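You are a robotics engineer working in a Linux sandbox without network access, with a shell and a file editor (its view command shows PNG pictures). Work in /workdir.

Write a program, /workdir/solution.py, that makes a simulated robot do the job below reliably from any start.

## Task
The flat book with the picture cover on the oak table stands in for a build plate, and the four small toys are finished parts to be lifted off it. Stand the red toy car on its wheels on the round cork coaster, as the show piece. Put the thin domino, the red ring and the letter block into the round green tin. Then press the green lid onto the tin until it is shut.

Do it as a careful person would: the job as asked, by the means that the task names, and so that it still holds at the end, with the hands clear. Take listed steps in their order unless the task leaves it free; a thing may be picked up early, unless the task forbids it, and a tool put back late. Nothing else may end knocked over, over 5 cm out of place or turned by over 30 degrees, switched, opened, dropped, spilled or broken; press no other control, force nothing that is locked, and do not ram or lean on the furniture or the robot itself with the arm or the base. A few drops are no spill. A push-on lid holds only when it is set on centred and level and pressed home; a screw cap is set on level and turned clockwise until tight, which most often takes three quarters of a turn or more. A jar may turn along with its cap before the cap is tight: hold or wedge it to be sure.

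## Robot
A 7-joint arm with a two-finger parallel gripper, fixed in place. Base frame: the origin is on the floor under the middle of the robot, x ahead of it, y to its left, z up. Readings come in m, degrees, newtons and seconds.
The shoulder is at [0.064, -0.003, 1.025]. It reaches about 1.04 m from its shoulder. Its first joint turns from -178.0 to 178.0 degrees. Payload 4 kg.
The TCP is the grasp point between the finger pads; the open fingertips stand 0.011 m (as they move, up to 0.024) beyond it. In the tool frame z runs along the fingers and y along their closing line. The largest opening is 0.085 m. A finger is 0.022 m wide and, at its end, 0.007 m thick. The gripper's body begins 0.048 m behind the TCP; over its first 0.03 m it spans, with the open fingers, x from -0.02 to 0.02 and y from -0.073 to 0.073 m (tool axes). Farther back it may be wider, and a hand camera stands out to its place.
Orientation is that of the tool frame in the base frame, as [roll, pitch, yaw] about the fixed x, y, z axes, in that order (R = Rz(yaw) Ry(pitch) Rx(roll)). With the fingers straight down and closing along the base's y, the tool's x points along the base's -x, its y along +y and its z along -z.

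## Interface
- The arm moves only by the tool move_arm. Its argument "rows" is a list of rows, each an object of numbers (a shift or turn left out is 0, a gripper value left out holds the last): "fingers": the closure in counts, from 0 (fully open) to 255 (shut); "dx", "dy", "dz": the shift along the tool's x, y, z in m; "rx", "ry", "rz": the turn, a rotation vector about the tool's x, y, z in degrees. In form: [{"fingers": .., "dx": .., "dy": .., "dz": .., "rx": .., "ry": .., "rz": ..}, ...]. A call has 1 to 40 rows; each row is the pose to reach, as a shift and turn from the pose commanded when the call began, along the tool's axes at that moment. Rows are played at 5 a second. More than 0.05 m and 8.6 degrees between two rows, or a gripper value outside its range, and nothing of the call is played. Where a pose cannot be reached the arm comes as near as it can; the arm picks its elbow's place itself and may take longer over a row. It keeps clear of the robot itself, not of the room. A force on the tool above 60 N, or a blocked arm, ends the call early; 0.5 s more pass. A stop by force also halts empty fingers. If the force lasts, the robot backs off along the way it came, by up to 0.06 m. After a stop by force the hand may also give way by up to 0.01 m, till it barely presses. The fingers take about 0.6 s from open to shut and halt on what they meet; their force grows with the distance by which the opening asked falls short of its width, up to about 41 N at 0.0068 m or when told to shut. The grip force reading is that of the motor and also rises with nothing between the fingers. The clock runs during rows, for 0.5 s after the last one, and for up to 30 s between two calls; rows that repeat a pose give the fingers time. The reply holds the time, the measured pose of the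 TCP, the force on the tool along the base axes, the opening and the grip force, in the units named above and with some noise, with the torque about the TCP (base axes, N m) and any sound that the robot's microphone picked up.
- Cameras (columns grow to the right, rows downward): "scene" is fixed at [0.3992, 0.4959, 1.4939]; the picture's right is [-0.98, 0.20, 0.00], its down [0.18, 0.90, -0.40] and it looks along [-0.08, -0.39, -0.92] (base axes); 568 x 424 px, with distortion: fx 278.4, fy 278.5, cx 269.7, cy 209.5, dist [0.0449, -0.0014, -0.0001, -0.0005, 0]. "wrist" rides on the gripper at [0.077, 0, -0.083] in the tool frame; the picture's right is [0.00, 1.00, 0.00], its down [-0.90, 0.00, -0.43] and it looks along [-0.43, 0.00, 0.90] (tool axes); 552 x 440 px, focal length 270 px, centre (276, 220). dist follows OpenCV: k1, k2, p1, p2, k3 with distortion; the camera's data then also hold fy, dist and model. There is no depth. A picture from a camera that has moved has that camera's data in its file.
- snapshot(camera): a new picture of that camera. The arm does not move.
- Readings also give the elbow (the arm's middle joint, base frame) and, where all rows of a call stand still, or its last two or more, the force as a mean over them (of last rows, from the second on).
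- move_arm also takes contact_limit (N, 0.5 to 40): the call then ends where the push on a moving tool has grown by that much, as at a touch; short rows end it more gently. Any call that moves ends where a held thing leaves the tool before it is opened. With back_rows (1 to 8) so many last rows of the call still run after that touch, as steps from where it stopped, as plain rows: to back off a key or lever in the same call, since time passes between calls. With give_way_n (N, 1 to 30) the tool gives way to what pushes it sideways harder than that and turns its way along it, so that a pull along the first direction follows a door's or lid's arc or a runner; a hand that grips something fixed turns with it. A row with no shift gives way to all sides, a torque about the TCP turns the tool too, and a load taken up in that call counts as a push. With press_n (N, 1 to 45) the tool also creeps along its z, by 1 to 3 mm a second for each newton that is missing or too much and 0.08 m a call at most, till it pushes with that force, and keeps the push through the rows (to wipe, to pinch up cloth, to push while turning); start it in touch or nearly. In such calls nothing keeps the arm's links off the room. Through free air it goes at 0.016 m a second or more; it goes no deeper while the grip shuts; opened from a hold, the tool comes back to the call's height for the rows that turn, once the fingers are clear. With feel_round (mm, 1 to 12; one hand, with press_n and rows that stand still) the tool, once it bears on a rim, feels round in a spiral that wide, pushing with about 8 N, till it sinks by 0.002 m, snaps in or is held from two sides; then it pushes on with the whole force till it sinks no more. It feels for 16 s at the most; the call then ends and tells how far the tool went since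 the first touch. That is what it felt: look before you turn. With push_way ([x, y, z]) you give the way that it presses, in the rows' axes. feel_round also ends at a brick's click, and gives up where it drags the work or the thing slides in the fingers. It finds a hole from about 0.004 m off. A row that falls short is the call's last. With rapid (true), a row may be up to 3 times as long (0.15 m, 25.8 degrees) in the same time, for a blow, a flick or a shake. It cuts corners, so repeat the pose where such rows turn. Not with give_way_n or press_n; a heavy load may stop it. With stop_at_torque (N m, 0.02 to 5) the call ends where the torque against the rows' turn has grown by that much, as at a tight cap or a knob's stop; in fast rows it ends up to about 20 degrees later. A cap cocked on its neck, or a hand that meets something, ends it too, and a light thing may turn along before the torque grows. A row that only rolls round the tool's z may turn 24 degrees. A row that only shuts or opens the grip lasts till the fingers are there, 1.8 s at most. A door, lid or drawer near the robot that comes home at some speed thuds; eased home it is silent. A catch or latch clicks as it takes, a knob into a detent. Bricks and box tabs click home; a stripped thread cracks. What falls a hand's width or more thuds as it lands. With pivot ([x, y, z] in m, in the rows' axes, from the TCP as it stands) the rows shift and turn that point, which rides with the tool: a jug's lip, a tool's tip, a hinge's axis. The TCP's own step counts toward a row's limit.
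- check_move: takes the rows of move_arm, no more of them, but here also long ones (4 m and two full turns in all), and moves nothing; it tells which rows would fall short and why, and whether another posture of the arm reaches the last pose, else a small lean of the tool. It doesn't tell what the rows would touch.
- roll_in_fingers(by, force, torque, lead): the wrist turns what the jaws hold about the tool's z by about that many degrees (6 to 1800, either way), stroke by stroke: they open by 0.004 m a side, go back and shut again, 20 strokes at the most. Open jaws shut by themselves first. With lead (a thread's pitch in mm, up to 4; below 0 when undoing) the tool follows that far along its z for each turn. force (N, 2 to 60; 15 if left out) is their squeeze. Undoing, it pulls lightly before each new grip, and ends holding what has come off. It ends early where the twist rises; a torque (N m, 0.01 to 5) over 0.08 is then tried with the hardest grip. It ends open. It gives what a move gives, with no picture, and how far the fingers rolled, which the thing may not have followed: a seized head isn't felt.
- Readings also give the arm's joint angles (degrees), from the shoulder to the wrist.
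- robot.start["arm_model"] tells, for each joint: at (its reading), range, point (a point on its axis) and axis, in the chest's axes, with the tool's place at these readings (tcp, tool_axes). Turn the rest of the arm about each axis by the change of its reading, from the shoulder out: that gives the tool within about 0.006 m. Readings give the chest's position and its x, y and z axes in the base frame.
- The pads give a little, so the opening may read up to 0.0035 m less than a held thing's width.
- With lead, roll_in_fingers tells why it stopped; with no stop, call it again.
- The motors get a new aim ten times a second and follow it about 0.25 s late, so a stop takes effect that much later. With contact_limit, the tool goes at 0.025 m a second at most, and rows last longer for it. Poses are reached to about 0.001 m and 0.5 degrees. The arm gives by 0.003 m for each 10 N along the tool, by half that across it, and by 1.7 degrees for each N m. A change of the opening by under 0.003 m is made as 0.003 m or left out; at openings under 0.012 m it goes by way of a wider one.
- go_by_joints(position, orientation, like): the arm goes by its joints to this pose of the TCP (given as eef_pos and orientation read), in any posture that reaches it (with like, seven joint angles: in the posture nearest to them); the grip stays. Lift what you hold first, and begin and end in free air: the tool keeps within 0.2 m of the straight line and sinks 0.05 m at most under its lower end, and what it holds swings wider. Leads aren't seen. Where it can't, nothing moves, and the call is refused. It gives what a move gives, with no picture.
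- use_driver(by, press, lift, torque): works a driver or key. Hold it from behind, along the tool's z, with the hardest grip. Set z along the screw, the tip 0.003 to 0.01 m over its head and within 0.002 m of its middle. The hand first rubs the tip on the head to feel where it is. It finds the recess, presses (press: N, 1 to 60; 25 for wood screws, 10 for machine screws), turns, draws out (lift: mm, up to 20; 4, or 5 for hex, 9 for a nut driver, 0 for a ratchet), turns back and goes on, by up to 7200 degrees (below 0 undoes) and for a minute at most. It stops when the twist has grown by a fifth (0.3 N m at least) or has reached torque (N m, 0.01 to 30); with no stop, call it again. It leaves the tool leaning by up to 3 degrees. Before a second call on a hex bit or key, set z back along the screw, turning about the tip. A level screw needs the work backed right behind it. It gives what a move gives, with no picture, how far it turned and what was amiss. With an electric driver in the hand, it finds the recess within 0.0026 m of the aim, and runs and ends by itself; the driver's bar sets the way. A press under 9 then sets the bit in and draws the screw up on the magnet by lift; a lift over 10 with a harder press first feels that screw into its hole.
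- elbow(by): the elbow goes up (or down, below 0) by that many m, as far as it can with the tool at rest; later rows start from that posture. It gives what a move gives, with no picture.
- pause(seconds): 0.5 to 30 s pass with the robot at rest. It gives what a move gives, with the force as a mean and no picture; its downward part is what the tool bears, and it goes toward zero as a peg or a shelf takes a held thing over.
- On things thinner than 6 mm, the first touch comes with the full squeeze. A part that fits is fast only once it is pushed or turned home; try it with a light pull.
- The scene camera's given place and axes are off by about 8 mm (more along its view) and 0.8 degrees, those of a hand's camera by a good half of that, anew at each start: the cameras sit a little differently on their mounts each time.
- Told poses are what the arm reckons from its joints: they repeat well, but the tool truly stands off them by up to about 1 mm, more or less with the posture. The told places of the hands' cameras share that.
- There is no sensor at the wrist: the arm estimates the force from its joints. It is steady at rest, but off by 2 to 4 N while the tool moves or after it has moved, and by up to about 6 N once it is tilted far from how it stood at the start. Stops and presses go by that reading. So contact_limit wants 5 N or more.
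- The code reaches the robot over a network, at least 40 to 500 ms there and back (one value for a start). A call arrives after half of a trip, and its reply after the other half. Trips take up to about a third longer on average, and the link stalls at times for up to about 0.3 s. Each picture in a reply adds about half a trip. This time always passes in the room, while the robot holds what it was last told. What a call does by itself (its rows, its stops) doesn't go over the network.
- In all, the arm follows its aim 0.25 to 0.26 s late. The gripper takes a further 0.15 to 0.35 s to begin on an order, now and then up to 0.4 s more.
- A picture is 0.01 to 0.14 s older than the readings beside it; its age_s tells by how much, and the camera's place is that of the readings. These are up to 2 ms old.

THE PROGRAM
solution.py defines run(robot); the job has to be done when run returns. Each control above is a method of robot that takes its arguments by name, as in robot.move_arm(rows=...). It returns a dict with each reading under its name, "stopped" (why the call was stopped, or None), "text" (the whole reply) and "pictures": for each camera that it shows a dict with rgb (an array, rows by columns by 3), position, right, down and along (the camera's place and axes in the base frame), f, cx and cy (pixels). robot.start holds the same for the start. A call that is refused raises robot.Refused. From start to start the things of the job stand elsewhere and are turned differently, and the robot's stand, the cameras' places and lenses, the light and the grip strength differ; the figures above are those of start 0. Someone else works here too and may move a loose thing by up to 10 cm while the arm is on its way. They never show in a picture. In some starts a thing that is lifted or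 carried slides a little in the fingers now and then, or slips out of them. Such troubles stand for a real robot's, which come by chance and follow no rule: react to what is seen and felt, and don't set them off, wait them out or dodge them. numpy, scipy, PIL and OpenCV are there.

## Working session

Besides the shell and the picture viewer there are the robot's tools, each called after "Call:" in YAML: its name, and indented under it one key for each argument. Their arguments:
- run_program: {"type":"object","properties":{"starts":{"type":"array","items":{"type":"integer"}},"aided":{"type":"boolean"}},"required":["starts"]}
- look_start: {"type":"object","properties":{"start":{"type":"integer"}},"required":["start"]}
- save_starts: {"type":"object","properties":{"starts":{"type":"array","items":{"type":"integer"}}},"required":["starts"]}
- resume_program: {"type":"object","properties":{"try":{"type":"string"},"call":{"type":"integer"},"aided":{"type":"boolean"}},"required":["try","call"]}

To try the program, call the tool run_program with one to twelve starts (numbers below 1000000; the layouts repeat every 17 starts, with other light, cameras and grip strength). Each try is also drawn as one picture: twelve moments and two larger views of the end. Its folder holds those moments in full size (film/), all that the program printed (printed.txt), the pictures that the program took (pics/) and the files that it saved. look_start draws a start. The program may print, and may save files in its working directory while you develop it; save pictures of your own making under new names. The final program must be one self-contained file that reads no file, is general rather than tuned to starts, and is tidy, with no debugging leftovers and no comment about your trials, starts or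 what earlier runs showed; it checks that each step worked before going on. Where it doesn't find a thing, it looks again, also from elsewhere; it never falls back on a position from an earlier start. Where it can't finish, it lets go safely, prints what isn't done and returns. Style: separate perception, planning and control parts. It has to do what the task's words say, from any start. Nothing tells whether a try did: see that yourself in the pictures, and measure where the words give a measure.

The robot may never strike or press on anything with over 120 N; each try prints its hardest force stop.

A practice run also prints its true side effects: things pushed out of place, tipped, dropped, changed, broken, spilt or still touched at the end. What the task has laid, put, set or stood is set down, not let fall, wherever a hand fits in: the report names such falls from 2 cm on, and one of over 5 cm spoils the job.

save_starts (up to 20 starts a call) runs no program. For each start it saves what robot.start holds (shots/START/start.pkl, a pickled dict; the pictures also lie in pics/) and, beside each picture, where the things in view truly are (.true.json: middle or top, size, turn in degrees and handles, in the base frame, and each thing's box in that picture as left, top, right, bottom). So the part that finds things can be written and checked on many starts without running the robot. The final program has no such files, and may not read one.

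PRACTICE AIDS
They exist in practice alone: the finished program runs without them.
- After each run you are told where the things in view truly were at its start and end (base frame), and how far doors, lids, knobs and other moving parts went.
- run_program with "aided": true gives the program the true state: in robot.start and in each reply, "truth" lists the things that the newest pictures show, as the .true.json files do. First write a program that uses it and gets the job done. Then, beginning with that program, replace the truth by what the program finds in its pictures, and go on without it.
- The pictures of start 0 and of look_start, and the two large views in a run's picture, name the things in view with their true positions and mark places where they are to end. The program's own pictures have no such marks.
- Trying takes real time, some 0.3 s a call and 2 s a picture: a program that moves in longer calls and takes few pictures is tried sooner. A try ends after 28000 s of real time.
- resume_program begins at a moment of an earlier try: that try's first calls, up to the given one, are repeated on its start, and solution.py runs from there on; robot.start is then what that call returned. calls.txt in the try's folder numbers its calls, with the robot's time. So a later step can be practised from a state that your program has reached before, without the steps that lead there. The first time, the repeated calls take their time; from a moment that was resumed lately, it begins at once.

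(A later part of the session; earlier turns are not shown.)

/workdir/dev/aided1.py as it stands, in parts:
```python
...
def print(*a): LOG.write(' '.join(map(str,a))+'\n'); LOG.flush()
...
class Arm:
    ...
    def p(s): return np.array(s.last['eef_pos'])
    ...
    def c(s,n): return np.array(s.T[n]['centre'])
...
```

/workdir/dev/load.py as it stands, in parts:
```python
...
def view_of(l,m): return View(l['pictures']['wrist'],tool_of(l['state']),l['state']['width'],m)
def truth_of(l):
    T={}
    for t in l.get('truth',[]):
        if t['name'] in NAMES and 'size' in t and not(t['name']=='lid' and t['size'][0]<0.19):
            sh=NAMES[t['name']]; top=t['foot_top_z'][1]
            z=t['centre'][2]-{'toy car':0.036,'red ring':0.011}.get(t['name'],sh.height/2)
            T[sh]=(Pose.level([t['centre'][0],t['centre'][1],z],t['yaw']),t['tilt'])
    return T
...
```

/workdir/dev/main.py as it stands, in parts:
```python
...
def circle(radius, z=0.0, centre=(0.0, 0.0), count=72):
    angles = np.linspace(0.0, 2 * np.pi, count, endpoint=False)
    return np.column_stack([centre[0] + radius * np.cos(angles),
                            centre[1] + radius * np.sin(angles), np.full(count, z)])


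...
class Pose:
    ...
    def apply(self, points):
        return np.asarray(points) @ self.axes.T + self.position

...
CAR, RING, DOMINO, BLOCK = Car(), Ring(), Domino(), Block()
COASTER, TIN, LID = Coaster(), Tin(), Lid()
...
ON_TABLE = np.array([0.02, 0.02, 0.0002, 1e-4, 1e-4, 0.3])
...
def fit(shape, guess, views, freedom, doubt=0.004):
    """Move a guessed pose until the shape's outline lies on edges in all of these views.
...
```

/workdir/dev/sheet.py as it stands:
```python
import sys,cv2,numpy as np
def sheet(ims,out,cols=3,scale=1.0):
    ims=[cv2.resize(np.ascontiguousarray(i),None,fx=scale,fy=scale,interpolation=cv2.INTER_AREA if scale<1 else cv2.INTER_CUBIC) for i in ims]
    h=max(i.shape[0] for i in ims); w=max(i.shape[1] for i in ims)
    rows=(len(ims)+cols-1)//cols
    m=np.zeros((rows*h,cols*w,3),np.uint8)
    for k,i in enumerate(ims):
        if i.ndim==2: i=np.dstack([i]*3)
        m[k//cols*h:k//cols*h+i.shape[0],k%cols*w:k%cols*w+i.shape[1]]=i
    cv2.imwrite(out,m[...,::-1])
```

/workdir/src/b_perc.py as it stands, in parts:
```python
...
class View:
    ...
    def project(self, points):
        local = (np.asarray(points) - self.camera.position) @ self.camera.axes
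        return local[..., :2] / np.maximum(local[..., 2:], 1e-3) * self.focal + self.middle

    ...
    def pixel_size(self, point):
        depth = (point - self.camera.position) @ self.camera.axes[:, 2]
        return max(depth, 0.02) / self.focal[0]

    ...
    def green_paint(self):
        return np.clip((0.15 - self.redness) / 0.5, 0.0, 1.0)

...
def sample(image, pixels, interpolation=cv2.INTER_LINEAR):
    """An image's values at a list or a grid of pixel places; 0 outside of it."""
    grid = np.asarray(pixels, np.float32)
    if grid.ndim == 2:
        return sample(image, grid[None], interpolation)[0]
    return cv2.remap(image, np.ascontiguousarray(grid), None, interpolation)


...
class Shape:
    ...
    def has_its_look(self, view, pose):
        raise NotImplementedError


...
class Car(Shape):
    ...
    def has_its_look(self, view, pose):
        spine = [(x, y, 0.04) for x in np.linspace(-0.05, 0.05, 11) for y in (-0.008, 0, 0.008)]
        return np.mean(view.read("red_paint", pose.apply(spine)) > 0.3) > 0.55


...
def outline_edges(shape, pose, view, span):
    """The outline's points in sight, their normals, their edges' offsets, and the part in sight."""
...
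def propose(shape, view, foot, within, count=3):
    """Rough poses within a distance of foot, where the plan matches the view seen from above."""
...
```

```bash
cd /workdir && cat dev/load.py dev/t_find.py dev/t_show.py dev/lib1.py
```

```text
import pickle,sys,glob,time,types,os
sys.path.insert(0,'dev')
import numpy as np
np.set_printoptions(suppress=True,linewidth=200,precision=4)
src=''.join(open(f).read() for f in sorted(glob.glob('src/[a-e]_*.py')))
open('dev/main.py','w').write(src)
from main import *
from sheet import sheet
NAMES={'toy car':CAR,'red ring':RING,'domino':DOMINO,'letter block':BLOCK,'coaster':COASTER,'games tin':TIN,'lid':LID}
def tool_of(s): return Pose(np.array(s['eef_pos']),Rotation.from_euler('xyz',s['orientation'],degrees=True).as_matrix())
def view_of(l,m): return View(l['pictures']['wrist'],tool_of(l['state']),l['state']['width'],m)
def truth_of(l):
    T={}
    for t in l.get('truth',[]):
        if t['name'] in NAMES and 'size' in t and not(t['name']=='lid' and t['size'][0]<0.19):
            sh=NAMES[t['name']]; top=t['foot_top_z'][1]
            z=t['centre'][2]-{'toy car':0.036,'red ring':0.011}.get(t['name'],sh.height/2)
            T[sh]=(Pose.level([t['centre'][0],t['centre'][1],z],t['yaw']),t['tilt'])
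    return T
def draw(v,shape,pose,im=None,col=(0,255,255)):
    im=v.rgb.copy() if im is None else im
    pts,_=silhouette(shape,pose,v)
    for p in v.project(pose.apply(pts)).round().astype(int):
        if 0<=p[0]<im.shape[1] and 0<=p[1]<im.shape[0]: im[p[1],p[0]]=col
    return im
from load import *
from multiprocessing import Pool
M=pickle.load(open('dev/mounts.pkl','rb'))
sel=sys.argv[1].split(',')
def work(f):
    L=pickle.load(open(f,'rb')); out=[]
    for i,l in enumerate(L):
        if 'wrist' not in l['pictures']: continue
        v=view_of(l,M[f]); T=truth_of(l)
        for n,sh in NAMES.items():
            if not any(s in n for s in sel) or sh not in T: continue
            p=T[sh][0]
            if sh is COASTER and CAR in T: v=view_of(l,M[f]); v.hide(T[CAR][0].apply(CAR.with_wheels))
            seen=outline_edges(sh,p,v,2)[3]
            if seen<sh.least_seen+0.1 or p.position[2]>0.78: continue
            z={COASTER:0.76,TIN:0.76,LID:0.76}.get(sh,0.768); fr=ON_TABLE if sh in(COASTER,TIN,LID) else LYING_LEVEL
            t=time.time(); s=find(sh,v,at_height(p.position,z)+[0.03,0.02,0],0.12,fr); t=time.time()-t
            if s is None:
                q=fit(sh,p,[v],fr,0.002); out.append((n,f,i,l['tag'],None,q.support,q.seen,sh.has_its_look(v,q.pose),t))
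            else: out.append((n,f,i,l['tag'],np.r_[(s.pose.position-p.position)*1000,wrapped(s.pose.yaw-p.yaw)],s.support,s.seen,True,t))
    return out
if __name__=='__main__':
    R=sum(Pool(2).map(work,sorted(M)),[]); pickle.dump(R,open('dev/res.pkl','wb'))
    for n in NAMES:
        r=[x for x in R if x[0]==n]
        if not r: continue
        print('==',n,len(r),'time',round(np.mean([x[8] for x in r]),2))
        for i in sorted({x[2] for x in r}):
            q=[x for x in r if x[2]==i]; ok=[x for x in q if x[4] is not None]
            e=np.array([x[4] for x in ok]).reshape(-1,4); per={'toy car':360,'domino':360,'letter block':90}.get(n)
            ey=(e[:,3]+per/2)%per-per/2 if per else e[:,3]*0
            miss=' '.join(f"{x[1][14]}:{x[5]:.2f}{'' if x[7] else 'L'}" for x in q if x[4] is None)
            if len(ok): print(f"{i:2d} {q[0][3][:14]:14s} {len(ok)}/{len(q)} xy max {np.hypot(e[:,0],e[:,1]).max():5.1f} z {e[:,2].mean():5.1f}/{abs(e[:,2]).max():4.1f} yaw {abs(ey).max():5.1f} sup {min(x[5] for x in ok):.2f}",miss)
            else: print(f"{i:2d} {q[0][3][:14]:14s} 0/{len(q)}",miss)
from load import *
M=pickle.load(open('dev/mounts.pkl','rb')); F=sorted(M)
ims=[]
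for a in sys.argv[1:]:
    n,k,i=a.split(':'); n=[x for x in NAMES if n in x][0]; sh=NAMES[n]; f=F[int(k)]; l=pickle.load(open(f,'rb'))[int(i)]
    v=view_of(l,M[f]); T=truth_of(l); p=T[sh][0]
    if sh is COASTER and CAR in T: v.hide(T[CAR][0].apply(CAR.with_wheels))
    z={COASTER:0.76,TIN:0.76,LID:0.76}.get(sh,0.768); fr=ON_TABLE if sh in(COASTER,TIN,LID) else LYING_LEVEL
    s=find(sh,v,at_height(p.position,z)+[0.03,0.02,0],0.12,fr)
    c=v.project(p.apply([0,0,sh.height/2])); h=int(sh.radius*1.5/v.pixel_size(p.position+sh.height*UP))+4; k_=200/h
    im=cv2.warpAffine(v.rgb,np.array([[k_,0,200-k_*c[0]],[0,k_,200-k_*c[1]]]),(400,400),flags=cv2.INTER_CUBIC)
    for pose,col in [(p,(0,255,0))]+([(s.pose,(0,255,255))] if s else []):
        for q in (v.project(pose.apply(silhouette(sh,pose,v)[0]))-c)*k_+200: cv2.circle(im,tuple(q.round().astype(int)),1,col,-1)
    cv2.putText(im,a,(5,20),0,0.6,(255,255,0),2); ims.append(im)
sheet(ims,'dev/v.png',4)
import numpy as np, pickle, time
from scipy.spatial.transform import Rotation as Rot
UP=np.array([0,0,1.0])
SH=np.array([0.064,-0.003,1.025])
def tool_rot(heading, lean=0.0):
    h=np.radians(heading)
    x=np.array([np.cos(h),np.sin(h),0]); z=np.array([0,0,-1.0]); y=np.cross(z,x)
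    return np.column_stack([x,y,z])@Rot.from_euler('y',lean,degrees=True).as_matrix()
def hvec(h): return np.array([np.cos(np.radians(h)),np.sin(np.radians(h)),0])
def azim(p): return np.degrees(np.arctan2(p[1]-SH[1],p[0]-SH[0]))
def near(a,ref,per): return ref+(a-ref+per/2)%per-per/2
def counts(w): return float(np.clip(255*(1-w/0.085),0,255))
def tip(w): return 0.011+0.013/0.0141*(np.sqrt(0.0571**2-(0.0376-(0.085-w)/2)**2)-0.043)
def reach(p,R): return np.linalg.norm(np.array(p)-0.31*R[:,2]-SH)
class Arm:
    def __init__(s,robot):
        s.r=robot; s.last=robot.start; s.log=[]; s.T={}; s.note(robot.start)
    def note(s,r):
        for t in r.get('truth',[]): s.T[t['name']]=t
    @property
    def p(s): return np.array(s.last['eef_pos'])
    @property
    def R(s): return Rot.from_euler('xyz',s.last['orientation'],degrees=True).as_matrix()
    def show(s,tag):
        L=s.last; ex=[l for l in L['text'].split('\n') if l.split(':')[0] not in('clock','eef_pos','orientation','force','wrist_torque','width','finger_force','joint angles','elbow','chest position','chest axes',"joints allow a turn about the tool's z of")]
        print(tag,L['clock'],L['eef_pos'],L['orientation'],'F',L['force'],'w',L['width'],L['finger_force'],ex)
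    def go(s,p=None,R=None,fingers=None,step=0.04,hold=1,tag='go',**kw):
        R=s.R if R is None else R; p=s.p if p is None else p
        d=s.R.T@(np.array(p)-s.p); rv=Rot.from_matrix(s.R.T@R).as_rotvec(degrees=True)
        n=min(40-hold,max(1,int(np.ceil(max(np.linalg.norm(d)/step,np.linalg.norm(rv)/8)))))
        rows=[]
        for i in list(range(1,n+1))+[n]*hold:
            t=i/n; row=dict(zip(('dx','dy','dz','rx','ry','rz'),map(float,np.r_[d*t,rv*t])))
            if fingers is not None: row['fingers']=fingers
            rows.append(row)
        s.last=s.r.move_arm(rows=rows,**kw); s.show(tag+' '+str(np.round(p,4)))
        return s.last
    def grip(s,c):
        s.last=s.r.move_arm(rows=[{'fingers':c}]*2); s.show('grip %d'%c)
    def joints(s,p,R,like=None):
        kw={} if like is None else dict(like=like)
        s.last=s.r.go_by_joints(position=list(map(float,p)),orientation=list(map(float,Rot.from_matrix(R).as_euler('xyz',degrees=True))),**kw); s.show('joints')
    def snap(s,tag,c='wrist'):
        r=s.r.snapshot(camera=c); s.log.append(dict(r,state=s.last,tag=tag)); s.note(r); return r
    def c(s,n): return np.array(s.T[n]['centre'])
    def view(s,target,dist,heading,lean,tag):
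        R=tool_rot(heading,lean); al=R@np.array([-0.43,0,0.903])
        p=np.array(target)-dist*al-R@np.array([0.077,0,-0.083])
        s.go(p,R); s.snap(tag)
```

```bash
cd /workdir && cat dev/aided1.py | sed -n 45,200p; OMP_NUM_THREADS=1 python dev/t_show.py lid:2:34 lid:2:35 lid:2:33 lid:2:0 lid:3:34 lid:3:35 lid:4:34 lid:5:34
```

```text
    def joints(s,p,R,like=None):
        kw={} if like is None else dict(like=like)
        s.last=s.r.go_by_joints(position=list(map(float,p)),orientation=list(map(float,Rot.from_matrix(R).as_euler('xyz',degrees=True))),**kw); s.show('joints')
    def snap(s,tag,c='wrist'):
        r=s.r.snapshot(camera=c); s.log.append(dict(r,state=s.last,tag=tag)); s.note(r); return r
    def c(s,n): return np.array(s.T[n]['centre'])
    def view(s,target,dist,heading,lean,tag):
        R=tool_rot(heading,lean); al=R@np.array([-0.43,0,0.903])
        p=np.array(target)-dist*al-R@np.array([0.077,0,-0.083])
        s.go(p,R); s.snap(tag)
def job(a):
    a.joints([0.42,0.0,1.10],tool_rot(0,20),like=[0,10,0,95,0,60,0])
    for az in(-20,15,50):
        a.go(np.r_[(SH+0.48*hvec(az))[:2],1.10],tool_rot(az,32)); a.snap('survey')
    b=(a.c('toy car')+a.c('red ring'))/2
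    for h,l in((-45,25),(25,0),(100,40)): a.view(b,0.27,h,l,'calib')
    # car
    co=a.c('coaster'); lean=25
    while lean<50 and reach(co+0.06*UP+0.05*hvec(azim(co)),tool_rot(azim(co),lean))>0.72: lean+=5
    car=a.c('toy car'); h=near(a.T['toy car']['yaw'],azim(car),180); R=tool_rot(h,lean)
    g=car+0.012*UP-0.008*hvec(h)
    a.go(g+0.06*UP,R,fingers=counts(0.07)); a.snap('car'); print(a.T['toy car'])
    car=a.c('toy car'); h=near(a.T['toy car']['yaw'],azim(car),180); R=tool_rot(h,lean)
    g=car+0.012*UP-0.008*hvec(h)
    a.go(g+0.06*UP,R)
    a.go(g,R,step=0.015); a.snap('car at'); a.grip(255); a.snap('car grip')
    a.go(g+0.03*UP,R,step=0.01); a.snap('car lifted')
    h2=azim(co); R2=tool_rot(h2,lean); d=np.r_[co[:2],g[2]-0.009]-0.008*hvec(h2)
    a.go(d+0.04*UP-0.09*hvec(h2),R2,step=0.025); a.snap('car before'); co=a.c('coaster'); d=np.r_[co[:2],g[2]-0.009]-0.008*hvec(h2)
    a.go(d+0.03*UP,R2,step=0.025); a.snap('car over')
    a.go(d+0.008*UP,R2,step=0.01)
    a.go(d-0.006*UP,R2,step=0.001,contact_limit=5,tag='touch')
    a.snap('car down')
    a.grip(counts(0.06)); a.go(a.p+0.06*UP,R2,step=0.02); a.snap('car placed'); print(a.T['toy car'],a.T['coaster'])
    for name,w,per,zt,slot,rho in(('domino',0.024,180,0.0012,0,0.045),('red ring',0.057,None,0.003,120,0.033),('letter block',0.034,90,0.008,240,0.045)):
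        c=a.c(name); a.go(np.r_[a.p[:2],0.9]); a.view(np.r_[c[:2],0.78],0.22,azim(c),25,name)
        c=a.c(name); h=azim(c) if per is None else near(a.T[name]['yaw'],azim(c),per); R=tool_rot(h,0)
        g=np.r_[c[:2],0.775+zt+tip(w)]
        a.go(g+0.05*UP,R,fingers=counts(w+0.02)); a.snap(name+' above')
        c=a.c(name); g=np.r_[c[:2],0.775+zt+tip(w)]
        a.go(g+0.008*UP,R,step=0.015)
        if name=='domino':
            a.go(g-0.008*UP,R,step=0.001,contact_limit=5,tag='touch')
        a.go(g,R,step=0.004); a.grip(255); a.snap(name+' grip')
        a.go(g+0.03*UP,R,step=0.01); a.snap(name+' lifted')
        t=a.c('games tin'); hs=azim(t)+slot; h2=near(hs,azim(t),180); R2=tool_rot(h2,0)
        d=np.r_[t[:2],g[2]-0.012]+rho*hvec(hs)
        a.go(np.r_[g[:2],g[2]+0.09],R)
        a.go(d+0.105*UP,R2,step=0.03); a.snap(name+' over'); t=a.c('games tin'); d=np.r_[t[:2],g[2]-0.012]+rho*hvec(hs)
        a.go(d+0.105*UP,R2)
        a.go(d+0.01*UP,R2,step=0.02,contact_limit=10)
        a.go(d-0.008*UP,R2,step=0.001,contact_limit=5,tag='touch')
        a.grip(counts(w+0.012)); a.go(d+0.11*UP,R2,step=0.025); a.snap(name+' placed')
    t=a.c('games tin')
    a.go(np.r_[a.p[:2],0.95],fingers=0)
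    a.view(np.r_[t[:2],0.845],0.2,azim(t),25,'tin')
    a.go(np.r_[0.6,0.05,0.95],tool_rot(5,25)); a.snap('lid far')
    l=a.c('lid'); h=azim(l); R=tool_rot(h,0)
    a.view(np.r_[l[:2],0.78],0.2,h,25,'lid'); l=a.c('lid')
    g=np.r_[l[:2],0.805]
    a.go(g+0.03*UP,R,fingers=counts(0.045)); a.snap('lid above'); l=a.c('lid'); g=np.r_[l[:2],0.805]
    a.go(g+0.005*UP,R,step=0.01)
    a.go(g-0.015*UP,R,step=0.001,contact_limit=5,tag='touch'); z=a.p[2]
    a.go(a.p+0.004*UP); g=a.p
    a.grip(255); a.snap('lid grip')
    a.go(g+0.02*UP-0.01*hvec(h),R,step=0.005); a.snap('lid lifted');print(a.T['lid'])
    a.go(g+0.105*UP-0.04*hvec(h),R,step=0.02)
    R2=tool_rot(azim(t),0)
    a.go(np.r_[t[:2],g[2]+0.105],R2,step=0.02); a.snap('lid over'); a.snap('lid over','scene'); print(a.T['lid'],a.T['games tin'])
    t=a.c('games tin')
    a.go(np.r_[t[:2],g[2]+0.092],R2,step=0.01)
    a.go(np.r_[t[:2],g[2]+0.06],R2,step=0.001,contact_limit=6,tag='touch'); a.snap('lid touch'); print(a.T['lid'])
    for n in(10,20,30,40):
        a.last=a.r.move_arm(rows=[{}]*8,press_n=n); a.show('press %d'%n)
    a.snap('lid pressed'); print(a.T['lid'])
    a.grip(counts(0.05)); a.go(a.p+0.08*UP,R2,step=0.02); a.snap('lid done'); a.snap('lid done','scene'); print(a.T['lid'])
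def run(robot):
    a=Arm(robot)
    try: job(a)
    finally: pickle.dump(a.log,open('log.pkl','wb'))Traceback (most recent call last):
  File "/workdir/dev/t_show.py", line 6, in <module>
    v=view_of(l,M[f]); T=truth_of(l); p=T[sh][0]
                                        ~^^^^
KeyError: <main.Lid object at 0x7f6e80d2b380>
```

View /workdir/dev/v.png

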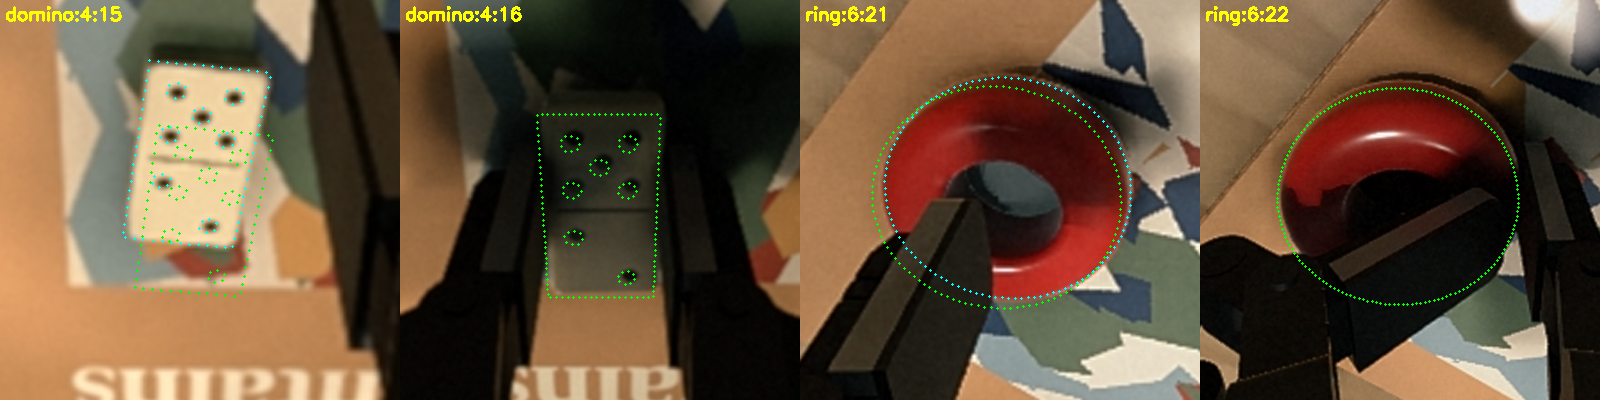

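```bash
cd /workdir && OMP_NUM_THREADS=1 python - <<'E'
import sys; sys.path.insert(0,'dev')
from load import *
M=pickle.load(open('dev/mounts.pkl','rb')); F=sorted(M)
for k,f in enumerate(F):
    L=pickle.load(open(f,'rb'))
    print(k,f,[(i) for i,l in enumerate(L) if LID in truth_of(l) and 'wrist' in l['pictures']])
L=pickle.load(open(F[2],'rb'))
for i in (33,34,35,36,37,38,40,41,42):
    print(i,L[i]['tag'],[t for t in L[i]['truth'] if t['name']=='lid' and t.get('size',[0])[0]>0.19])
E
OMP_NUM_THREADS=1 python dev/t_show.py lid:2:34 lid:2:35 lid:2:33 lid:3:34 lid:3:35 lid:4:34 lid:5:34 lid:6:34
```

```text
0 runs/004_start0/log.pkl [1, 3, 4, 5, 6, 7, 8, 9, 14, 18, 19, 20, 21, 22, 23, 24, 25, 26, 27, 28, 29, 32, 33, 34, 35, 36, 37, 38, 40, 41, 42]
1 runs/005_start1/log.pkl [0, 1, 3, 4, 5, 6, 7, 8, 9, 10, 14, 15, 16, 17, 18, 19, 20, 21, 22, 23, 24, 25, 26, 27, 28, 29, 30, 31, 32, 33, 36, 37, 38, 40, 41, 42]
2 runs/005_start2/log.pkl [1, 3, 4, 5, 6, 7, 8, 9, 14, 15, 16, 17, 18, 19, 20, 21, 22, 23, 24, 25, 26, 27, 28, 29, 30, 31, 32, 33, 34, 35, 36, 37, 38, 40, 41, 42]
3 runs/005_start3/log.pkl [1, 3, 4, 5, 6, 7, 8, 9, 14, 15, 16, 17, 18, 19, 20, 21, 22, 23, 24, 25, 26, 27, 28, 29, 30, 31, 32, 33, 34, 35, 36, 37, 38, 40, 41, 42]
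4 runs/005_start4/log.pkl [0, 1, 3, 4, 5, 6, 7, 8, 9, 14, 16, 17, 18, 19, 20, 21, 22, 23, 24, 25, 26, 27, 28, 29, 30, 31, 32, 33, 34, 35, 36, 37, 38, 40, 41, 42]
5 runs/005_start5/log.pkl [1, 3, 4, 5, 6, 7, 8, 9, 14, 15, 16, 17, 18, 19, 20, 21, 22, 23, 24, 25, 26, 27, 28, 29, 30, 31, 32, 33, 34, 35, 36, 37, 38, 40, 41, 42]
6 runs/005_start6/log.pkl [1, 3, 4, 5, 6, 7, 8, 9, 14, 15, 16, 17, 18, 19, 20, 21, 22, 23, 24, 25, 26, 27, 28, 29, 32, 33, 34, 35, 36, 37, 38, 40, 41, 42]
7 runs/005_start7/log.pkl [0, 1, 3, 4, 5, 6, 7, 8, 9, 14, 15, 16, 17, 18, 19, 20, 21, 22, 23, 24, 25, 26, 27, 28, 29, 30, 31, 32, 33, 34, 35, 36, 37, 38, 40, 41, 42]
8 runs/005_start8/log.pkl [0, 1, 3, 4, 5, 6, 7, 8, 9, 14, 15, 16, 17, 18, 19, 20, 21, 22, 23, 24, 25, 26, 27, 28, 29, 30, 31, 32, 33, 34, 35, 36, 37, 38, 40, 41, 42]
33 lid far [{'name': 'lid', 'centre': [0.77, 0.06, 0.777], 'size': [0.202, 0.202, 0.034], 'yaw': 90.0, 'tilt': 0, 'foot_top_z': [0.76, 0.794], 'handles': [[0.77, 0.06, 0.789]]}]
34 lid [{'name': 'lid', 'centre': [0.77, 0.06, 0.777], 'size': [0.202, 0.202, 0.034], 'yaw': 90.0, 'tilt': 0, 'foot_top_z': [0.76, 0.794], 'handles': [[0.77, 0.06, 0.789]]}]
35 lid above [{'name': 'lid', 'centre': [0.77, 0.06, 0.777], 'size': [0.202, 0.202, 0.034], 'yaw': 90.0, 'tilt': 0, 'foot_top_z': [0.76, 0.794], 'handles': [[0.77, 0.06, 0.789]]}]
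36 lid grip [{'name': 'lid', 'centre': [0.77, 0.059, 0.777], 'size': [0.202, 0.202, 0.034], 'yaw': 90.0, 'tilt': 0, 'foot_top_z': [0.76, 0.794], 'handles': [[0.77, 0.059, 0.789]]}]
37 lid lifted [{'name': 'lid', 'centre': [0.761, 0.059, 0.796], 'size': [0.202, 0.202, 0.034], 'yaw': 90.0, 'tilt': 0, 'foot_top_z': [0.78, 0.813], 'handles': [[0.761, 0.059, 0.809]]}]
38 lid over [{'name': 'lid', 'centre': [0.47, -0.156, 0.881], 'size': [0.202, 0.202, 0.034], 'yaw': 64.0, 'tilt': 0, 'foot_top_z': [0.863, 0.898], 'handles': [[0.47, -0.156, 0.893]]}]
40 lid touch [{'name': 'lid', 'centre': [0.471, -0.155, 0.849], 'size': [0.202, 0.202, 0.034], 'yaw': 64.0, 'tilt': 0, 'foot_top_z': [0.832, 0.866], 'handles': [[0.471, -0.155, 0.862]]}]
41 lid pressed [{'name': 'lid', 'centre': [0.471, -0.155, 0.848], 'size': [0.202, 0.202, 0.034], 'yaw': 64.0, 'tilt': 0, 'foot_top_z': [0.831, 0.865], 'handles': [[0.471, -0.155, 0.86]]}]
42 lid done [{'name': 'lid', 'centre': [0.471, -0.156, 0.849], 'size': [0.202, 0.202, 0.034], 'yaw': 64.0, 'tilt': 0, 'foot_top_z': [0.832, 0.866], 'handles': [[0.471, -0.156, 0.862]]}]
```

View /workdir/dev/v.png

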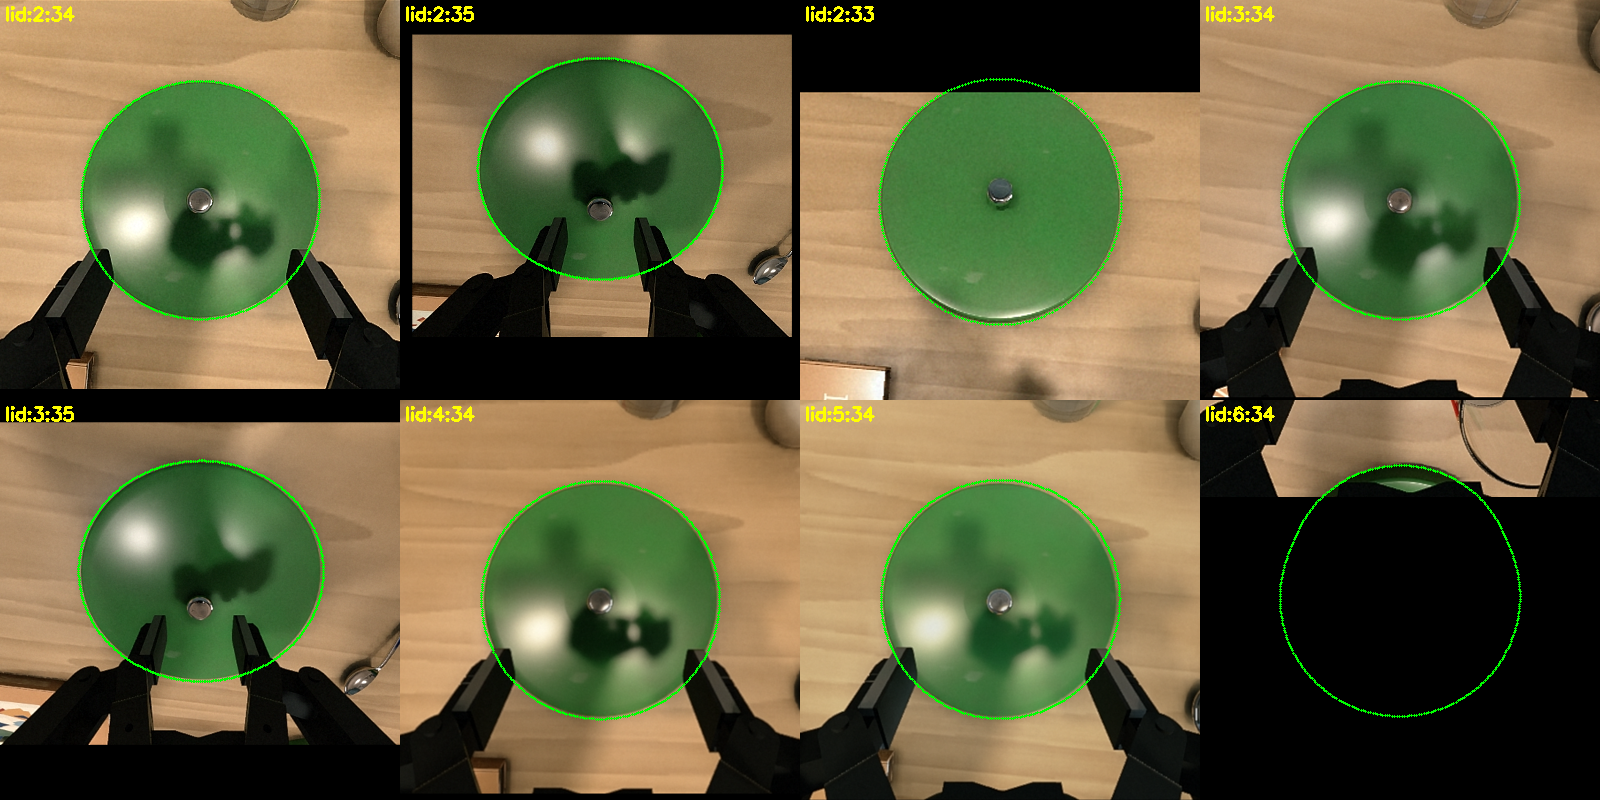

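```bash
cd /workdir && OMP_NUM_THREADS=1 python - <<'E'
import sys; sys.path.insert(0,'dev')
from load import *
M=pickle.load(open('dev/mounts.pkl','rb')); F=sorted(M)
rows=[]
for k,i in ((2,34),(2,35),(2,37),(3,34),(3,37),(4,34),(4,37),(5,37),(7,37),(8,34),(8,37),(2,42),(3,42)):
    l=pickle.load(open(F[k],'rb'))[i]; v=view_of(l,M[F[k]]); p=truth_of(l)[LID][0]
    rs=np.arange(0.085,0.115,0.00033)
    grid=np.stack([p.apply(circle(r,0.012,count=1200)) for r in rs])
    im=sample(v.rgb,v.project(grid))
    im[np.argmin(abs(rs-0.101)),::10]=(255,255,0)
    cv2.putText(im,f'{k}:{i}',(5,20),0,0.6,(255,255,255),2)
    rows.append(im)
cv2.imwrite('dev/v.png',np.vstack(rows)[...,::-1])
E
```

```text
(no output)
```

View /workdir/dev/v.png

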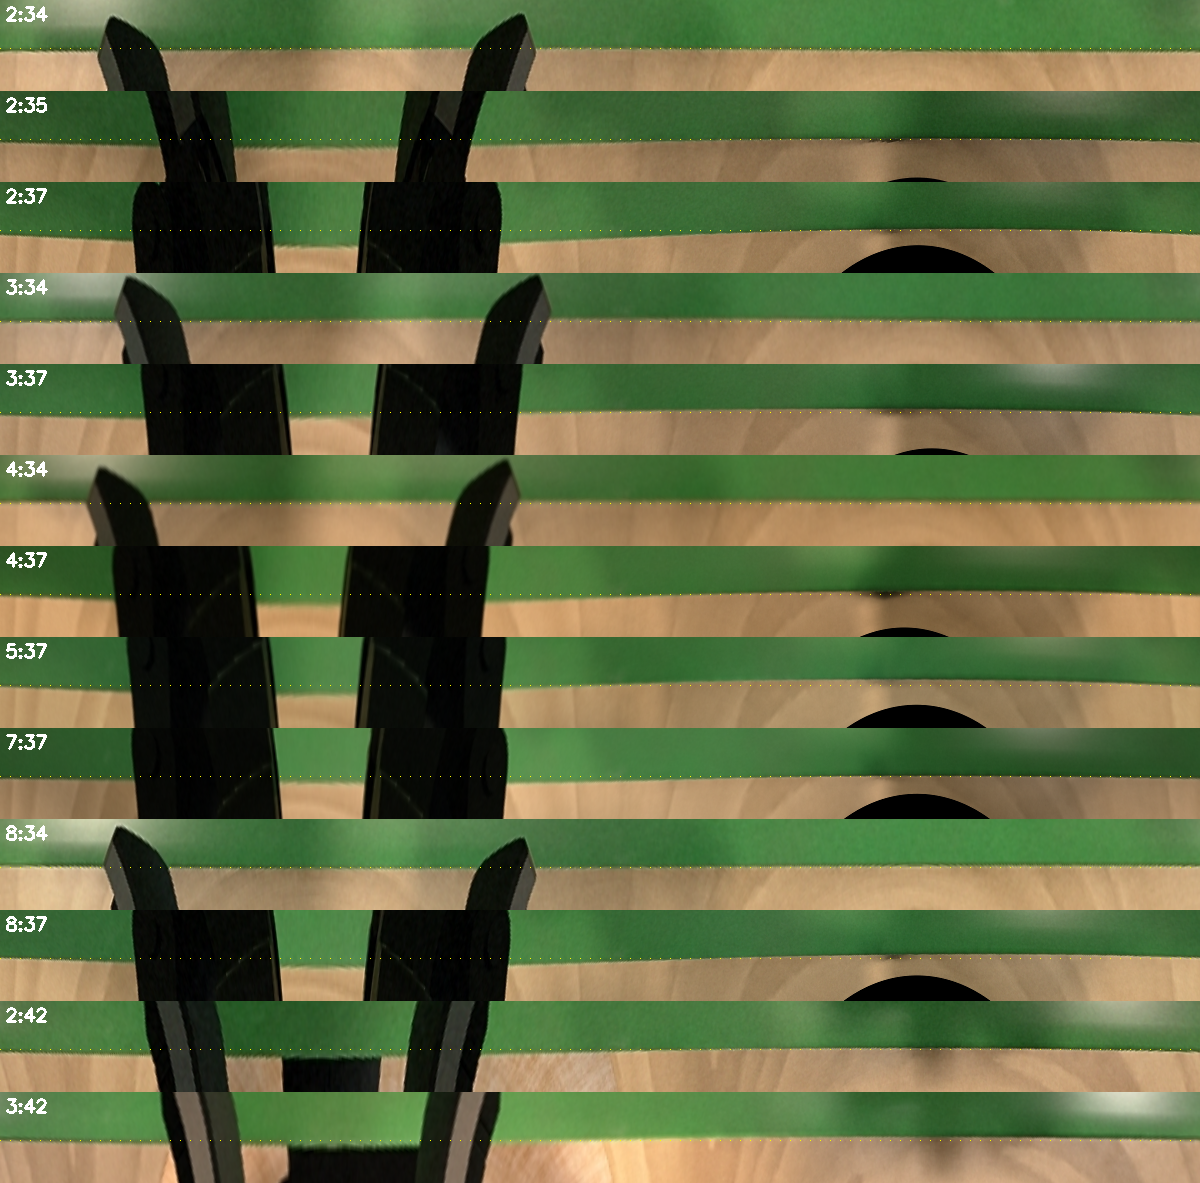

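```bash
cd /workdir && OMP_NUM_THREADS=1 python - <<'E'
import sys; sys.path.insert(0,'dev')
from load import *
M=pickle.load(open('dev/mounts.pkl','rb')); F=sorted(M)
k,i=2,34
l=pickle.load(open(F[k],'rb'))[i]; v=view_of(l,M[F[k]]); p=truth_of(l)[LID][0]
pts,n,off,seen=outline_edges(LID,p,v,3.0)
print(len(pts),seen,off[::10])
print(v.green_paint.dtype, v.green_paint.min(), v.green_paint.max())
s=fit(LID,p,[v],ON_TABLE,0.004); print(s, LID.has_its_look(v,s.pose))
print(propose(LID,v,p.position+[0.03,0.02,0],0.12))
E
```

```text
289 0.8550295857988166 [-1.2901 -0.9926 -0.8983 -0.8578 -0.9738 -0.8955 -1.0624 -1.2039 -1.1103 -1.3541 -1.4541 -1.7795 -1.8576 -1.8203 -1.8022 -2.2548 -2.3473 -2.419  -2.4622 -2.3054 -2.3488 -2.1882 -1.9959 -1.8129
 -1.5885 -1.5242 -1.4636 -1.4948 -1.4025]
float32 0.0 1.0
Sighting(pose=Pose(position=array([0.7703, 0.0604, 0.76  ]), axes=array([[ 0.1353, -0.9908,  0.    ],
       [ 0.9908,  0.1353,  0.    ],
       [-0.    ,  0.    ,  1.    ]])), support=0.04844290657439446, seen=np.float64(0.8550295857988166)) True
[Pose(position=array([0.77, 0.06, 0.76]), axes=array([[1., 0., 0.],
       [0., 1., 0.],
       [0., 0., 1.]]))]
```

```bash
cd /workdir && cat > dev/t_model.py <<'E'
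from load import *
M=pickle.load(open('dev/mounts.pkl','rb')); F=sorted(M)
LOG={f:pickle.load(open(f,'rb')) for f in F}
def views(sh,idx):
    out=[]
    for f in F:
        for i in idx:
            l=LOG[f][i]
            if 'wrist' not in l['pictures']: continue
            T=truth_of(l)
            if sh in T and T[sh][1]<1:
                v=view_of(l,M[f])
                if outline_edges(sh,T[sh][0],v,2)[3]>0.6: out.append((v,T[sh][0],f,i))
    return out
def report(sh,V,free):
    R=[]
    for v,p,f,i in V:
        s=fit(sh,p,[v],free,0.003)
        off=outline_edges(sh,s.pose,v,3.0)[2]
        R.append((i,*((s.pose.position-p.position)*1000),np.nanmedian(off),np.nanmedian(off)*v.pixel_size(p.position)*1000,np.nanmedian(abs(off-np.nanmedian(off))),s.support))
    R=np.array(R)
    for i in sorted(set(R[:,0])):
        r=R[R[:,0]==i]; print(int(i),len(r),'med',np.median(r[:,1:],0).round(2),'mad',np.median(abs(r[:,1:4]-np.median(r[:,1:4],0)),0).round(2))
if __name__=='__main__':
    V=views(LID,[1,33,34,35,36,42])
    for prof in ([(0.101,0),(0.101,0.015)],[(0.1005,0),(0.1005,0.0135),(0.0985,0.016)],[(0.1005,0),(0.1005,0.012),(0.0985,0.015)],[(0.1,0),(0.1,0.0145)]):
        LID.bodies=(np.vstack([circle(r,z,count=144) for r,z in prof]),); print(prof); report(LID,V,ON_TABLE)
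    print('ring'); report(RING,views(RING,[3,4,5,20,21]),ON_TABLE)
    print('block'); report(BLOCK,views(BLOCK,[3,4,5,26,27]),ON_TABLE)
    print('domino'); report(DOMINO,views(DOMINO,[3,4,5,14,15]),ON_TABLE)
    print('tin'); report(TIN,views(TIN,[0,1,18,19,25,31,32]),ON_TABLE)
    print('coaster'); report(COASTER,views(COASTER,[2,10]),ON_TABLE)
    print('car'); report(CAR,views(CAR,[3,4,5,6,13]),ON_TABLE)
E
OMP_NUM_THREADS=1 python dev/t_model.py
```

```text
[(0.101, 0), (0.101, 0.015)]
1 9 med [-0.19  0.58 -0.   -1.22 -2.14  0.11  0.44] mad [0.47 0.34 0.  ]
33 9 med [ 0.2   0.27 -0.01 -1.9  -2.11  0.11  0.01] mad [0.45 0.36 0.  ]
34 7 med [ 0.03  0.42 -0.04 -2.63 -2.18  0.08  0.  ] mad [0.23 0.13 0.  ]
35 8 med [ 1.86  0.17 -0.03 -1.88 -1.24  0.64  0.06] mad [1.32 0.48 0.01]
36 7 med [ 0.36  0.04 -0.09 -2.68 -1.44  0.17  0.  ] mad [0.28 0.43 0.02]
42 8 med [-1.03 -0.17 -0.03 -1.54 -1.13  0.55  0.28] mad [0.77 0.54 0.01]
[(0.1005, 0), (0.1005, 0.0135), (0.0985, 0.016)]
1 9 med [ 0.22  0.45 -0.   -0.7  -1.22  0.11  1.  ] mad [0.4  0.32 0.  ]
33 9 med [ 0.38  0.29 -0.01 -0.92 -1.04  0.12  1.  ] mad [0.48 0.37 0.  ]
34 7 med [-0.    0.43 -0.03 -1.03 -0.8   0.08  0.99] mad [0.24 0.12 0.01]
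35 8 med [ 0.28  0.16 -0.09 -1.41 -0.93  0.21  0.71] mad [0.35 0.41 0.02]
36 7 med [-0.    0.03 -0.1  -0.83 -0.48  0.16  1.  ] mad [0.43 0.5  0.07]
42 8 med [-0.39 -0.04 -0.05 -1.08 -0.8   0.15  0.84] mad [0.09 0.37 0.01]
[(0.1005, 0), (0.1005, 0.012), (0.0985, 0.015)]
1 9 med [ 0.56  0.36 -0.   -0.49 -0.82  0.1   1.  ] mad [0.38 0.22 0.  ]
33 9 med [ 0.59  0.54 -0.01 -0.44 -0.49  0.11  1.  ] mad [0.55 0.52 0.  ]
34 7 med [-0.04  0.45 -0.   -0.   -0.    0.09  1.  ] mad [0.26 0.1  0.02]
35 8 med [-0.29  0.12  0.01 -0.13 -0.08  0.18  1.  ] mad [0.4  0.3  0.07]
36 7 med [-0.53  0.08  0.11  0.32  0.19  0.19  1.  ] mad [0.29 0.47 0.15]
42 8 med [-0.68  0.08  0.    0.01  0.    0.13  0.92] mad [0.24 0.36 0.03]
[(0.1, 0), (0.1, 0.0145)]
1 9 med [-0.07  0.52 -0.   -0.57 -0.98  0.09  1.  ] mad [0.43 0.36 0.  ]
33 9 med [ 0.26  0.21 -0.01 -0.76 -0.86  0.11  1.  ] mad [0.38 0.42 0.  ]
34 7 med [ 0.02  0.42 -0.03 -1.06 -0.81  0.09  0.98] mad [0.24 0.13 0.  ]
35 8 med [ 0.33  0.21 -0.06 -1.65 -1.09  0.22  0.58] mad [0.31 0.42 0.03]
36 7 med [ 0.06  0.04 -0.11 -1.24 -0.71  0.2   0.99] mad [0.2  0.47 0.06]
42 8 med [-0.   -0.17 -0.05 -1.21 -0.9   0.18  0.78] mad [0.08 0.33 0.01]
ring
3 9 med [ 0.68  0.53 -0.01 -0.58 -0.63  0.13  1.  ] mad [0.26 0.27 0.  ]
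4 9 med [-0.37  0.1  -0.01 -0.64 -0.64  0.19  1.  ] mad [0.3  0.42 0.  ]
5 9 med [ 0.4   0.64 -0.01 -0.51 -0.56  0.12  1.  ] mad [0.16 0.44 0.  ]
20 9 med [ 0.11  0.09 -0.02 -0.65 -0.53  0.17  1.  ] mad [0.35 0.32 0.  ]
21 9 med [-0.13  0.05 -0.03 -1.2  -0.77  0.29  0.78] mad [0.16 0.39 0.  ]
block
3 9 med [ 0.17  0.91 -0.    0.04  0.05  0.12  0.97] mad [0.26 0.3  0.  ]
4 9 med [0.5  0.87 0.   0.29 0.32 0.18 0.94] mad [0.33 0.54 0.  ]
5 9 med [ 0.28  0.33 -0.    0.12  0.12  0.17  0.99] mad [0.25 0.4  0.  ]
26 9 med [ 0.28  0.56 -0.01 -0.07 -0.06  0.24  0.99] mad [0.25 0.26 0.  ]
27 9 med [ 0.4   0.2  -0.02 -0.44 -0.29  0.55  0.94] mad [0.4  0.31 0.  ]
domino
3 9 med [ 0.09  0.64  0.   -0.5  -0.55  0.22  0.99] mad [0.23 0.3  0.  ]
4 9 med [0.48 0.23 0.02 0.24 0.25 0.44 0.95] mad [0.36 0.44 0.  ]
5 9 med [ 0.27  0.41  0.01 -0.15 -0.18  0.27  0.97] mad [0.24 0.44 0.  ]
14 9 med [ 0.16  0.87  0.02 -0.42 -0.35  0.36  0.85] mad [0.22 0.52 0.  ]
15 9 med [0.3  1.15 0.04 0.   0.   0.57 0.85] mad [0.19 0.28 0.  ]
tin
0 5 med [ 0.77 -0.03  0.01  0.38  0.61  0.21  0.95] mad [0.34 0.67 0.  ]
18 7 med [ 0.65 -0.47 -0.12 -0.72 -0.66  0.36  0.84] mad [0.43 0.46 0.02]
19 9 med [ 0.47 -0.42 -0.08 -0.48 -0.46  0.39  0.83] mad [0.39 0.44 0.01]
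25 7 med [-0.05  0.14 -0.14 -0.9  -0.73  0.2   0.89] mad [0.36 0.32 0.04]
31 3 med [-0.03  0.14 -0.12 -0.92 -0.75  0.26  0.8 ] mad [0.25 0.04 0.01]
32 9 med [ 0.35 -0.06 -0.    0.05  0.05  0.38  0.87] mad [0.17 0.31 0.02]
coaster
2 9 med [-0.31 -0.51  0.    0.09  0.15  0.26  0.93] mad [0.74 0.34 0.  ]
10 9 med [-0.26 -0.28 -0.01 -0.38 -0.31  0.41  0.77] mad [0.45 0.59 0.  ]
car
3 9 med [ 0.17  0.7   0.02 -0.16 -0.17  0.39  0.84] mad [0.27 0.11 0.  ]
4 9 med [ 0.6   0.25  0.   -0.01 -0.01  0.25  0.74] mad [0.14 0.39 0.  ]
5 9 med [-0.41 -0.38  0.01 -0.49 -0.51  0.36  0.83] mad [0.23 0.48 0.  ]
6 9 med [ 0.05 -0.1  -0.04 -0.04 -0.03  0.41  0.8 ] mad [0.12 0.5  0.03]
13 9 med [ 0.13  0.47 -0.02  0.15  0.13  0.52  0.68] mad [0.56 0.47 0.01]
```

```bash
cd /workdir && python - <<'E'
import pickle,json,glob,numpy as np
for s in range(17):
    d=pickle.load(open(f'shots/{s}/start.pkl','rb'))
    if s==0: print(d.keys()); print(d['arm_model']); print(d['text'])
    print(s,d['chest position'],d['eef_pos'],d['orientation'],d['arm_model']['joints'][1]['point'] if 'joints' in d['arm_model'] else '')
E
ls shots/0 shots/0/pics
```

```text
dict_keys(['stopped', 'text', 'clock', 'eef_pos', 'orientation', 'force', 'wrist_torque', 'width', 'finger_force', 'joint angles', 'elbow', 'chest position', 'chest axes', 'pictures', 'arm_model'])
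{'at': [54.18, 3.59, -2.61, 88.01, 0.16, 88.39, 123.24], 'range': [[-175.0, 175.0], [-126.0, 126.0], [-175.0, 175.0], [2.0, 145.0], [-175.0, 175.0], [-117.0, 117.0], [-175.0, 175.0]], 'point': [[0.06, 0.0, -0.1284], [0.0644, -0.0031, 0.0], [0.0772, 0.0038, 0.21], [0.0796, 0.018, 0.42], [0.1884, 0.1958, 0.4142], [0.2462, 0.2845, 0.4112], [0.2461, 0.2846, 0.2438]], 'axis': [[0.0, 0.0, 1.0], [-0.8109, 0.5852, 0.0], [-0.0366, -0.0507, -0.998], [-0.8366, 0.5477, 0.0028], [-0.5475, -0.8364, 0.0279], [-0.8367, 0.5477, 0.0], [-0.0001, -0.0002, 1.0]], 'slides': [False, False, False, False, False, False, False], 'tcp': [0.2461, 0.2846, 0.1017], 'tool_axes': [[-1.0, -0.0006, -0.0001], [-0.0006, 1.0, 0.0002], [0.0001, 0.0002, -1.0]]}
clock: 0.0
eef_pos: [0.2459, 0.2847, 1.1264]
orientation: [180.0, 0.0, -179.9]
force: [0.0, 0.0, 0.0]
wrist_torque: [0.0, 0.0, 0.0]
width: 0.0851
finger_force: 0.0
joint angles: [54.2, 3.6, -2.6, 88.0, 0.2, 88.4, 123.2]
elbow: [0.08, 0.0179, 1.4449]
chest position: [-0.0, 0.0002, 1.0248]
chest axes: [[1.0, 0.0004, 0.0], [-0.0004, 1.0, 0.0], [0.0, 0.0, 1.0]]
0 [-0.0, 0.0002, 1.0248] [0.2459, 0.2847, 1.1264] [180.0, 0.0, -179.9] 
1 [-0.0002, -0.0, 1.0248] [0.4031, -0.2213, 1.1119] [-180.0, 0.0, -179.9] 
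2 [0.0001, 0.0, 1.0246] [0.4091, 0.1157, 1.061] [-180.0, 0.0, -179.9] 
3 [0.0, -0.0, 1.0249] [0.4602, 0.2888, 1.0669] [180.0, 0.0, 180.0] 
4 [0.0001, -0.0, 1.025] [0.4405, 0.2384, 1.1099] [-180.0, 0.0, 180.0] 
5 [0.0, 0.0, 1.0248] [0.2405, 0.3718, 1.0634] [-180.0, 0.0, -180.0] 
6 [-0.0001, 0.0, 1.0247] [0.2292, 0.3989, 1.0751] [179.9, 0.0, -180.0] 
7 [0.0, -0.0002, 1.0248] [0.4385, -0.1383, 1.0593] [180.0, 0.0, -180.0] 
8 [0.0001, 0.0001, 1.0248] [0.4523, -0.0819, 1.1379] [180.0, 0.0, -179.9] 
9 [0.0001, -0.0001, 1.0248] [0.2484, 0.2826, 1.1441] [-180.0, 0.0, -179.9] 
10 [-0.0001, 0.0001, 1.0248] [0.4494, -0.098, 1.1241] [180.0, 0.1, 180.0] 
11 [-0.0, 0.0001, 1.0248] [0.3724, -0.0557, 1.164] [179.9, 0.0, 179.9] 
12 [0.0002, -0.0001, 1.0247] [0.5129, 0.1705, 1.1005] [-180.0, 0.0, -179.9] 
13 [-0.0002, 0.0001, 1.0249] [0.2515, 0.3851, 1.0952] [-180.0, 0.0, 180.0] 
14 [0.0, -0.0, 1.0249] [0.4137, -0.0992, 1.1126] [179.9, 0.0, 179.8] 
15 [0.0001, 0.0001, 1.0249] [0.245, 0.389, 1.0877] [180.0, 0.0, -179.9] 
16 [0.0001, -0.0001, 1.0248] [0.45, -0.0942, 1.1296] [-180.0, 0.0, 180.0] 
shots/0:
pics
start.pkl

shots/0/pics:
000_scene.json
000_scene.png
000_scene.true.json
000_wrist.json
000_wrist.png
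000_wrist.true.json
```

```bash
cd /workdir && python - <<'E'
import json,glob
for s in range(17):
    T={}
    for f in glob.glob(f'shots/{s}/**/*.true.json',recursive=True):
        d=json.load(open(f)); d=d if isinstance(d,list) else d.get('things',d)
        for t in d:
            if 'centre' in t and 'foot_top_z' in t: T[(t['name'],tuple(t['centre']))]=t
    print(s,'; '.join(f"{n[:7]}({c[0]:.2f},{c[1]:.2f},^{t['foot_top_z'][1]:.2f})" for (n,c),t in T.items() if n not in('red ring','domino','letter block') and t['foot_top_z'][0]>0.7))
E
```

```text
0 toy car(0.43,0.23,^0.84); coaster(0.43,0.46,^0.77); games t(0.42,-0.19,^0.84); book(0.48,0.26,^0.78)
1 toy car(0.38,0.23,^0.84); coaster(0.46,0.46,^0.77); games t(0.41,-0.22,^0.84); mug(0.65,-0.26,^0.85); teaspoo(0.64,-0.14,^0.77); mug(0.65,-0.42,^0.85)
2 toy car(0.48,0.23,^0.84); coaster(0.53,0.60,^0.77); games t(0.47,-0.15,^0.84); book(0.53,0.26,^0.78)
3 toy car(0.43,0.28,^0.84); coaster(0.42,0.52,^0.77); games t(0.42,-0.11,^0.84); book(0.48,0.31,^0.78); lid(0.72,0.11,^0.79)
4 toy car(0.43,0.17,^0.84); coaster(0.37,0.45,^0.77); games t(0.41,-0.07,^0.84); book(0.48,0.21,^0.78)
5 toy car(0.48,0.23,^0.84); coaster(0.72,0.47,^0.77); games t(0.50,-0.12,^0.84); book(0.53,0.26,^0.78)
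6 toy car(0.38,0.28,^0.84); coaster(0.33,0.64,^0.77); games t(0.36,-0.13,^0.84); book(0.43,0.31,^0.78)
7 toy car(0.38,0.23,^0.84); coaster(0.33,0.50,^0.77); games t(0.44,-0.19,^0.84); teaspoo(0.64,-0.14,^0.77); mug(0.65,-0.26,^0.85); lid(0.67,0.06,^0.79); mug(0.65,-0.42,^0.85)
8 toy car(0.43,0.23,^0.84); coaster(0.54,0.72,^0.77); games t(0.45,-0.14,^0.84); teaspoo(0.69,-0.14,^0.77)
9 toy car(0.43,0.23,^0.84); coaster(0.55,0.54,^0.77); games t(0.42,-0.12,^0.84); book(0.48,0.26,^0.78)
10 toy car(0.38,0.23,^0.84); coaster(0.46,0.71,^0.77); games t(0.43,0.03,^0.84); teaspoo(0.64,-0.14,^0.77); mug(0.65,-0.26,^0.85); lid(0.67,0.06,^0.79)
11 toy car(0.48,0.23,^0.84); coaster(0.51,0.60,^0.77); games t(0.49,-0.06,^0.84)
12 toy car(0.48,0.28,^0.84); coaster(0.43,0.51,^0.77); games t(0.51,-0.07,^0.84); book(0.53,0.31,^0.78); lid(0.77,0.11,^0.79)
13 toy car(0.38,0.23,^0.84); coaster(0.46,0.66,^0.77); games t(0.45,0.02,^0.84); book(0.43,0.26,^0.78)
14 toy car(0.48,0.23,^0.84); coaster(0.56,0.66,^0.77); games t(0.47,-0.08,^0.84)
15 toy car(0.43,0.28,^0.84); coaster(0.50,0.69,^0.77); games t(0.43,-0.01,^0.84); book(0.48,0.31,^0.78)
16 toy car(0.48,0.28,^0.84); coaster(0.71,0.50,^0.77); games t(0.48,-0.15,^0.84)
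```

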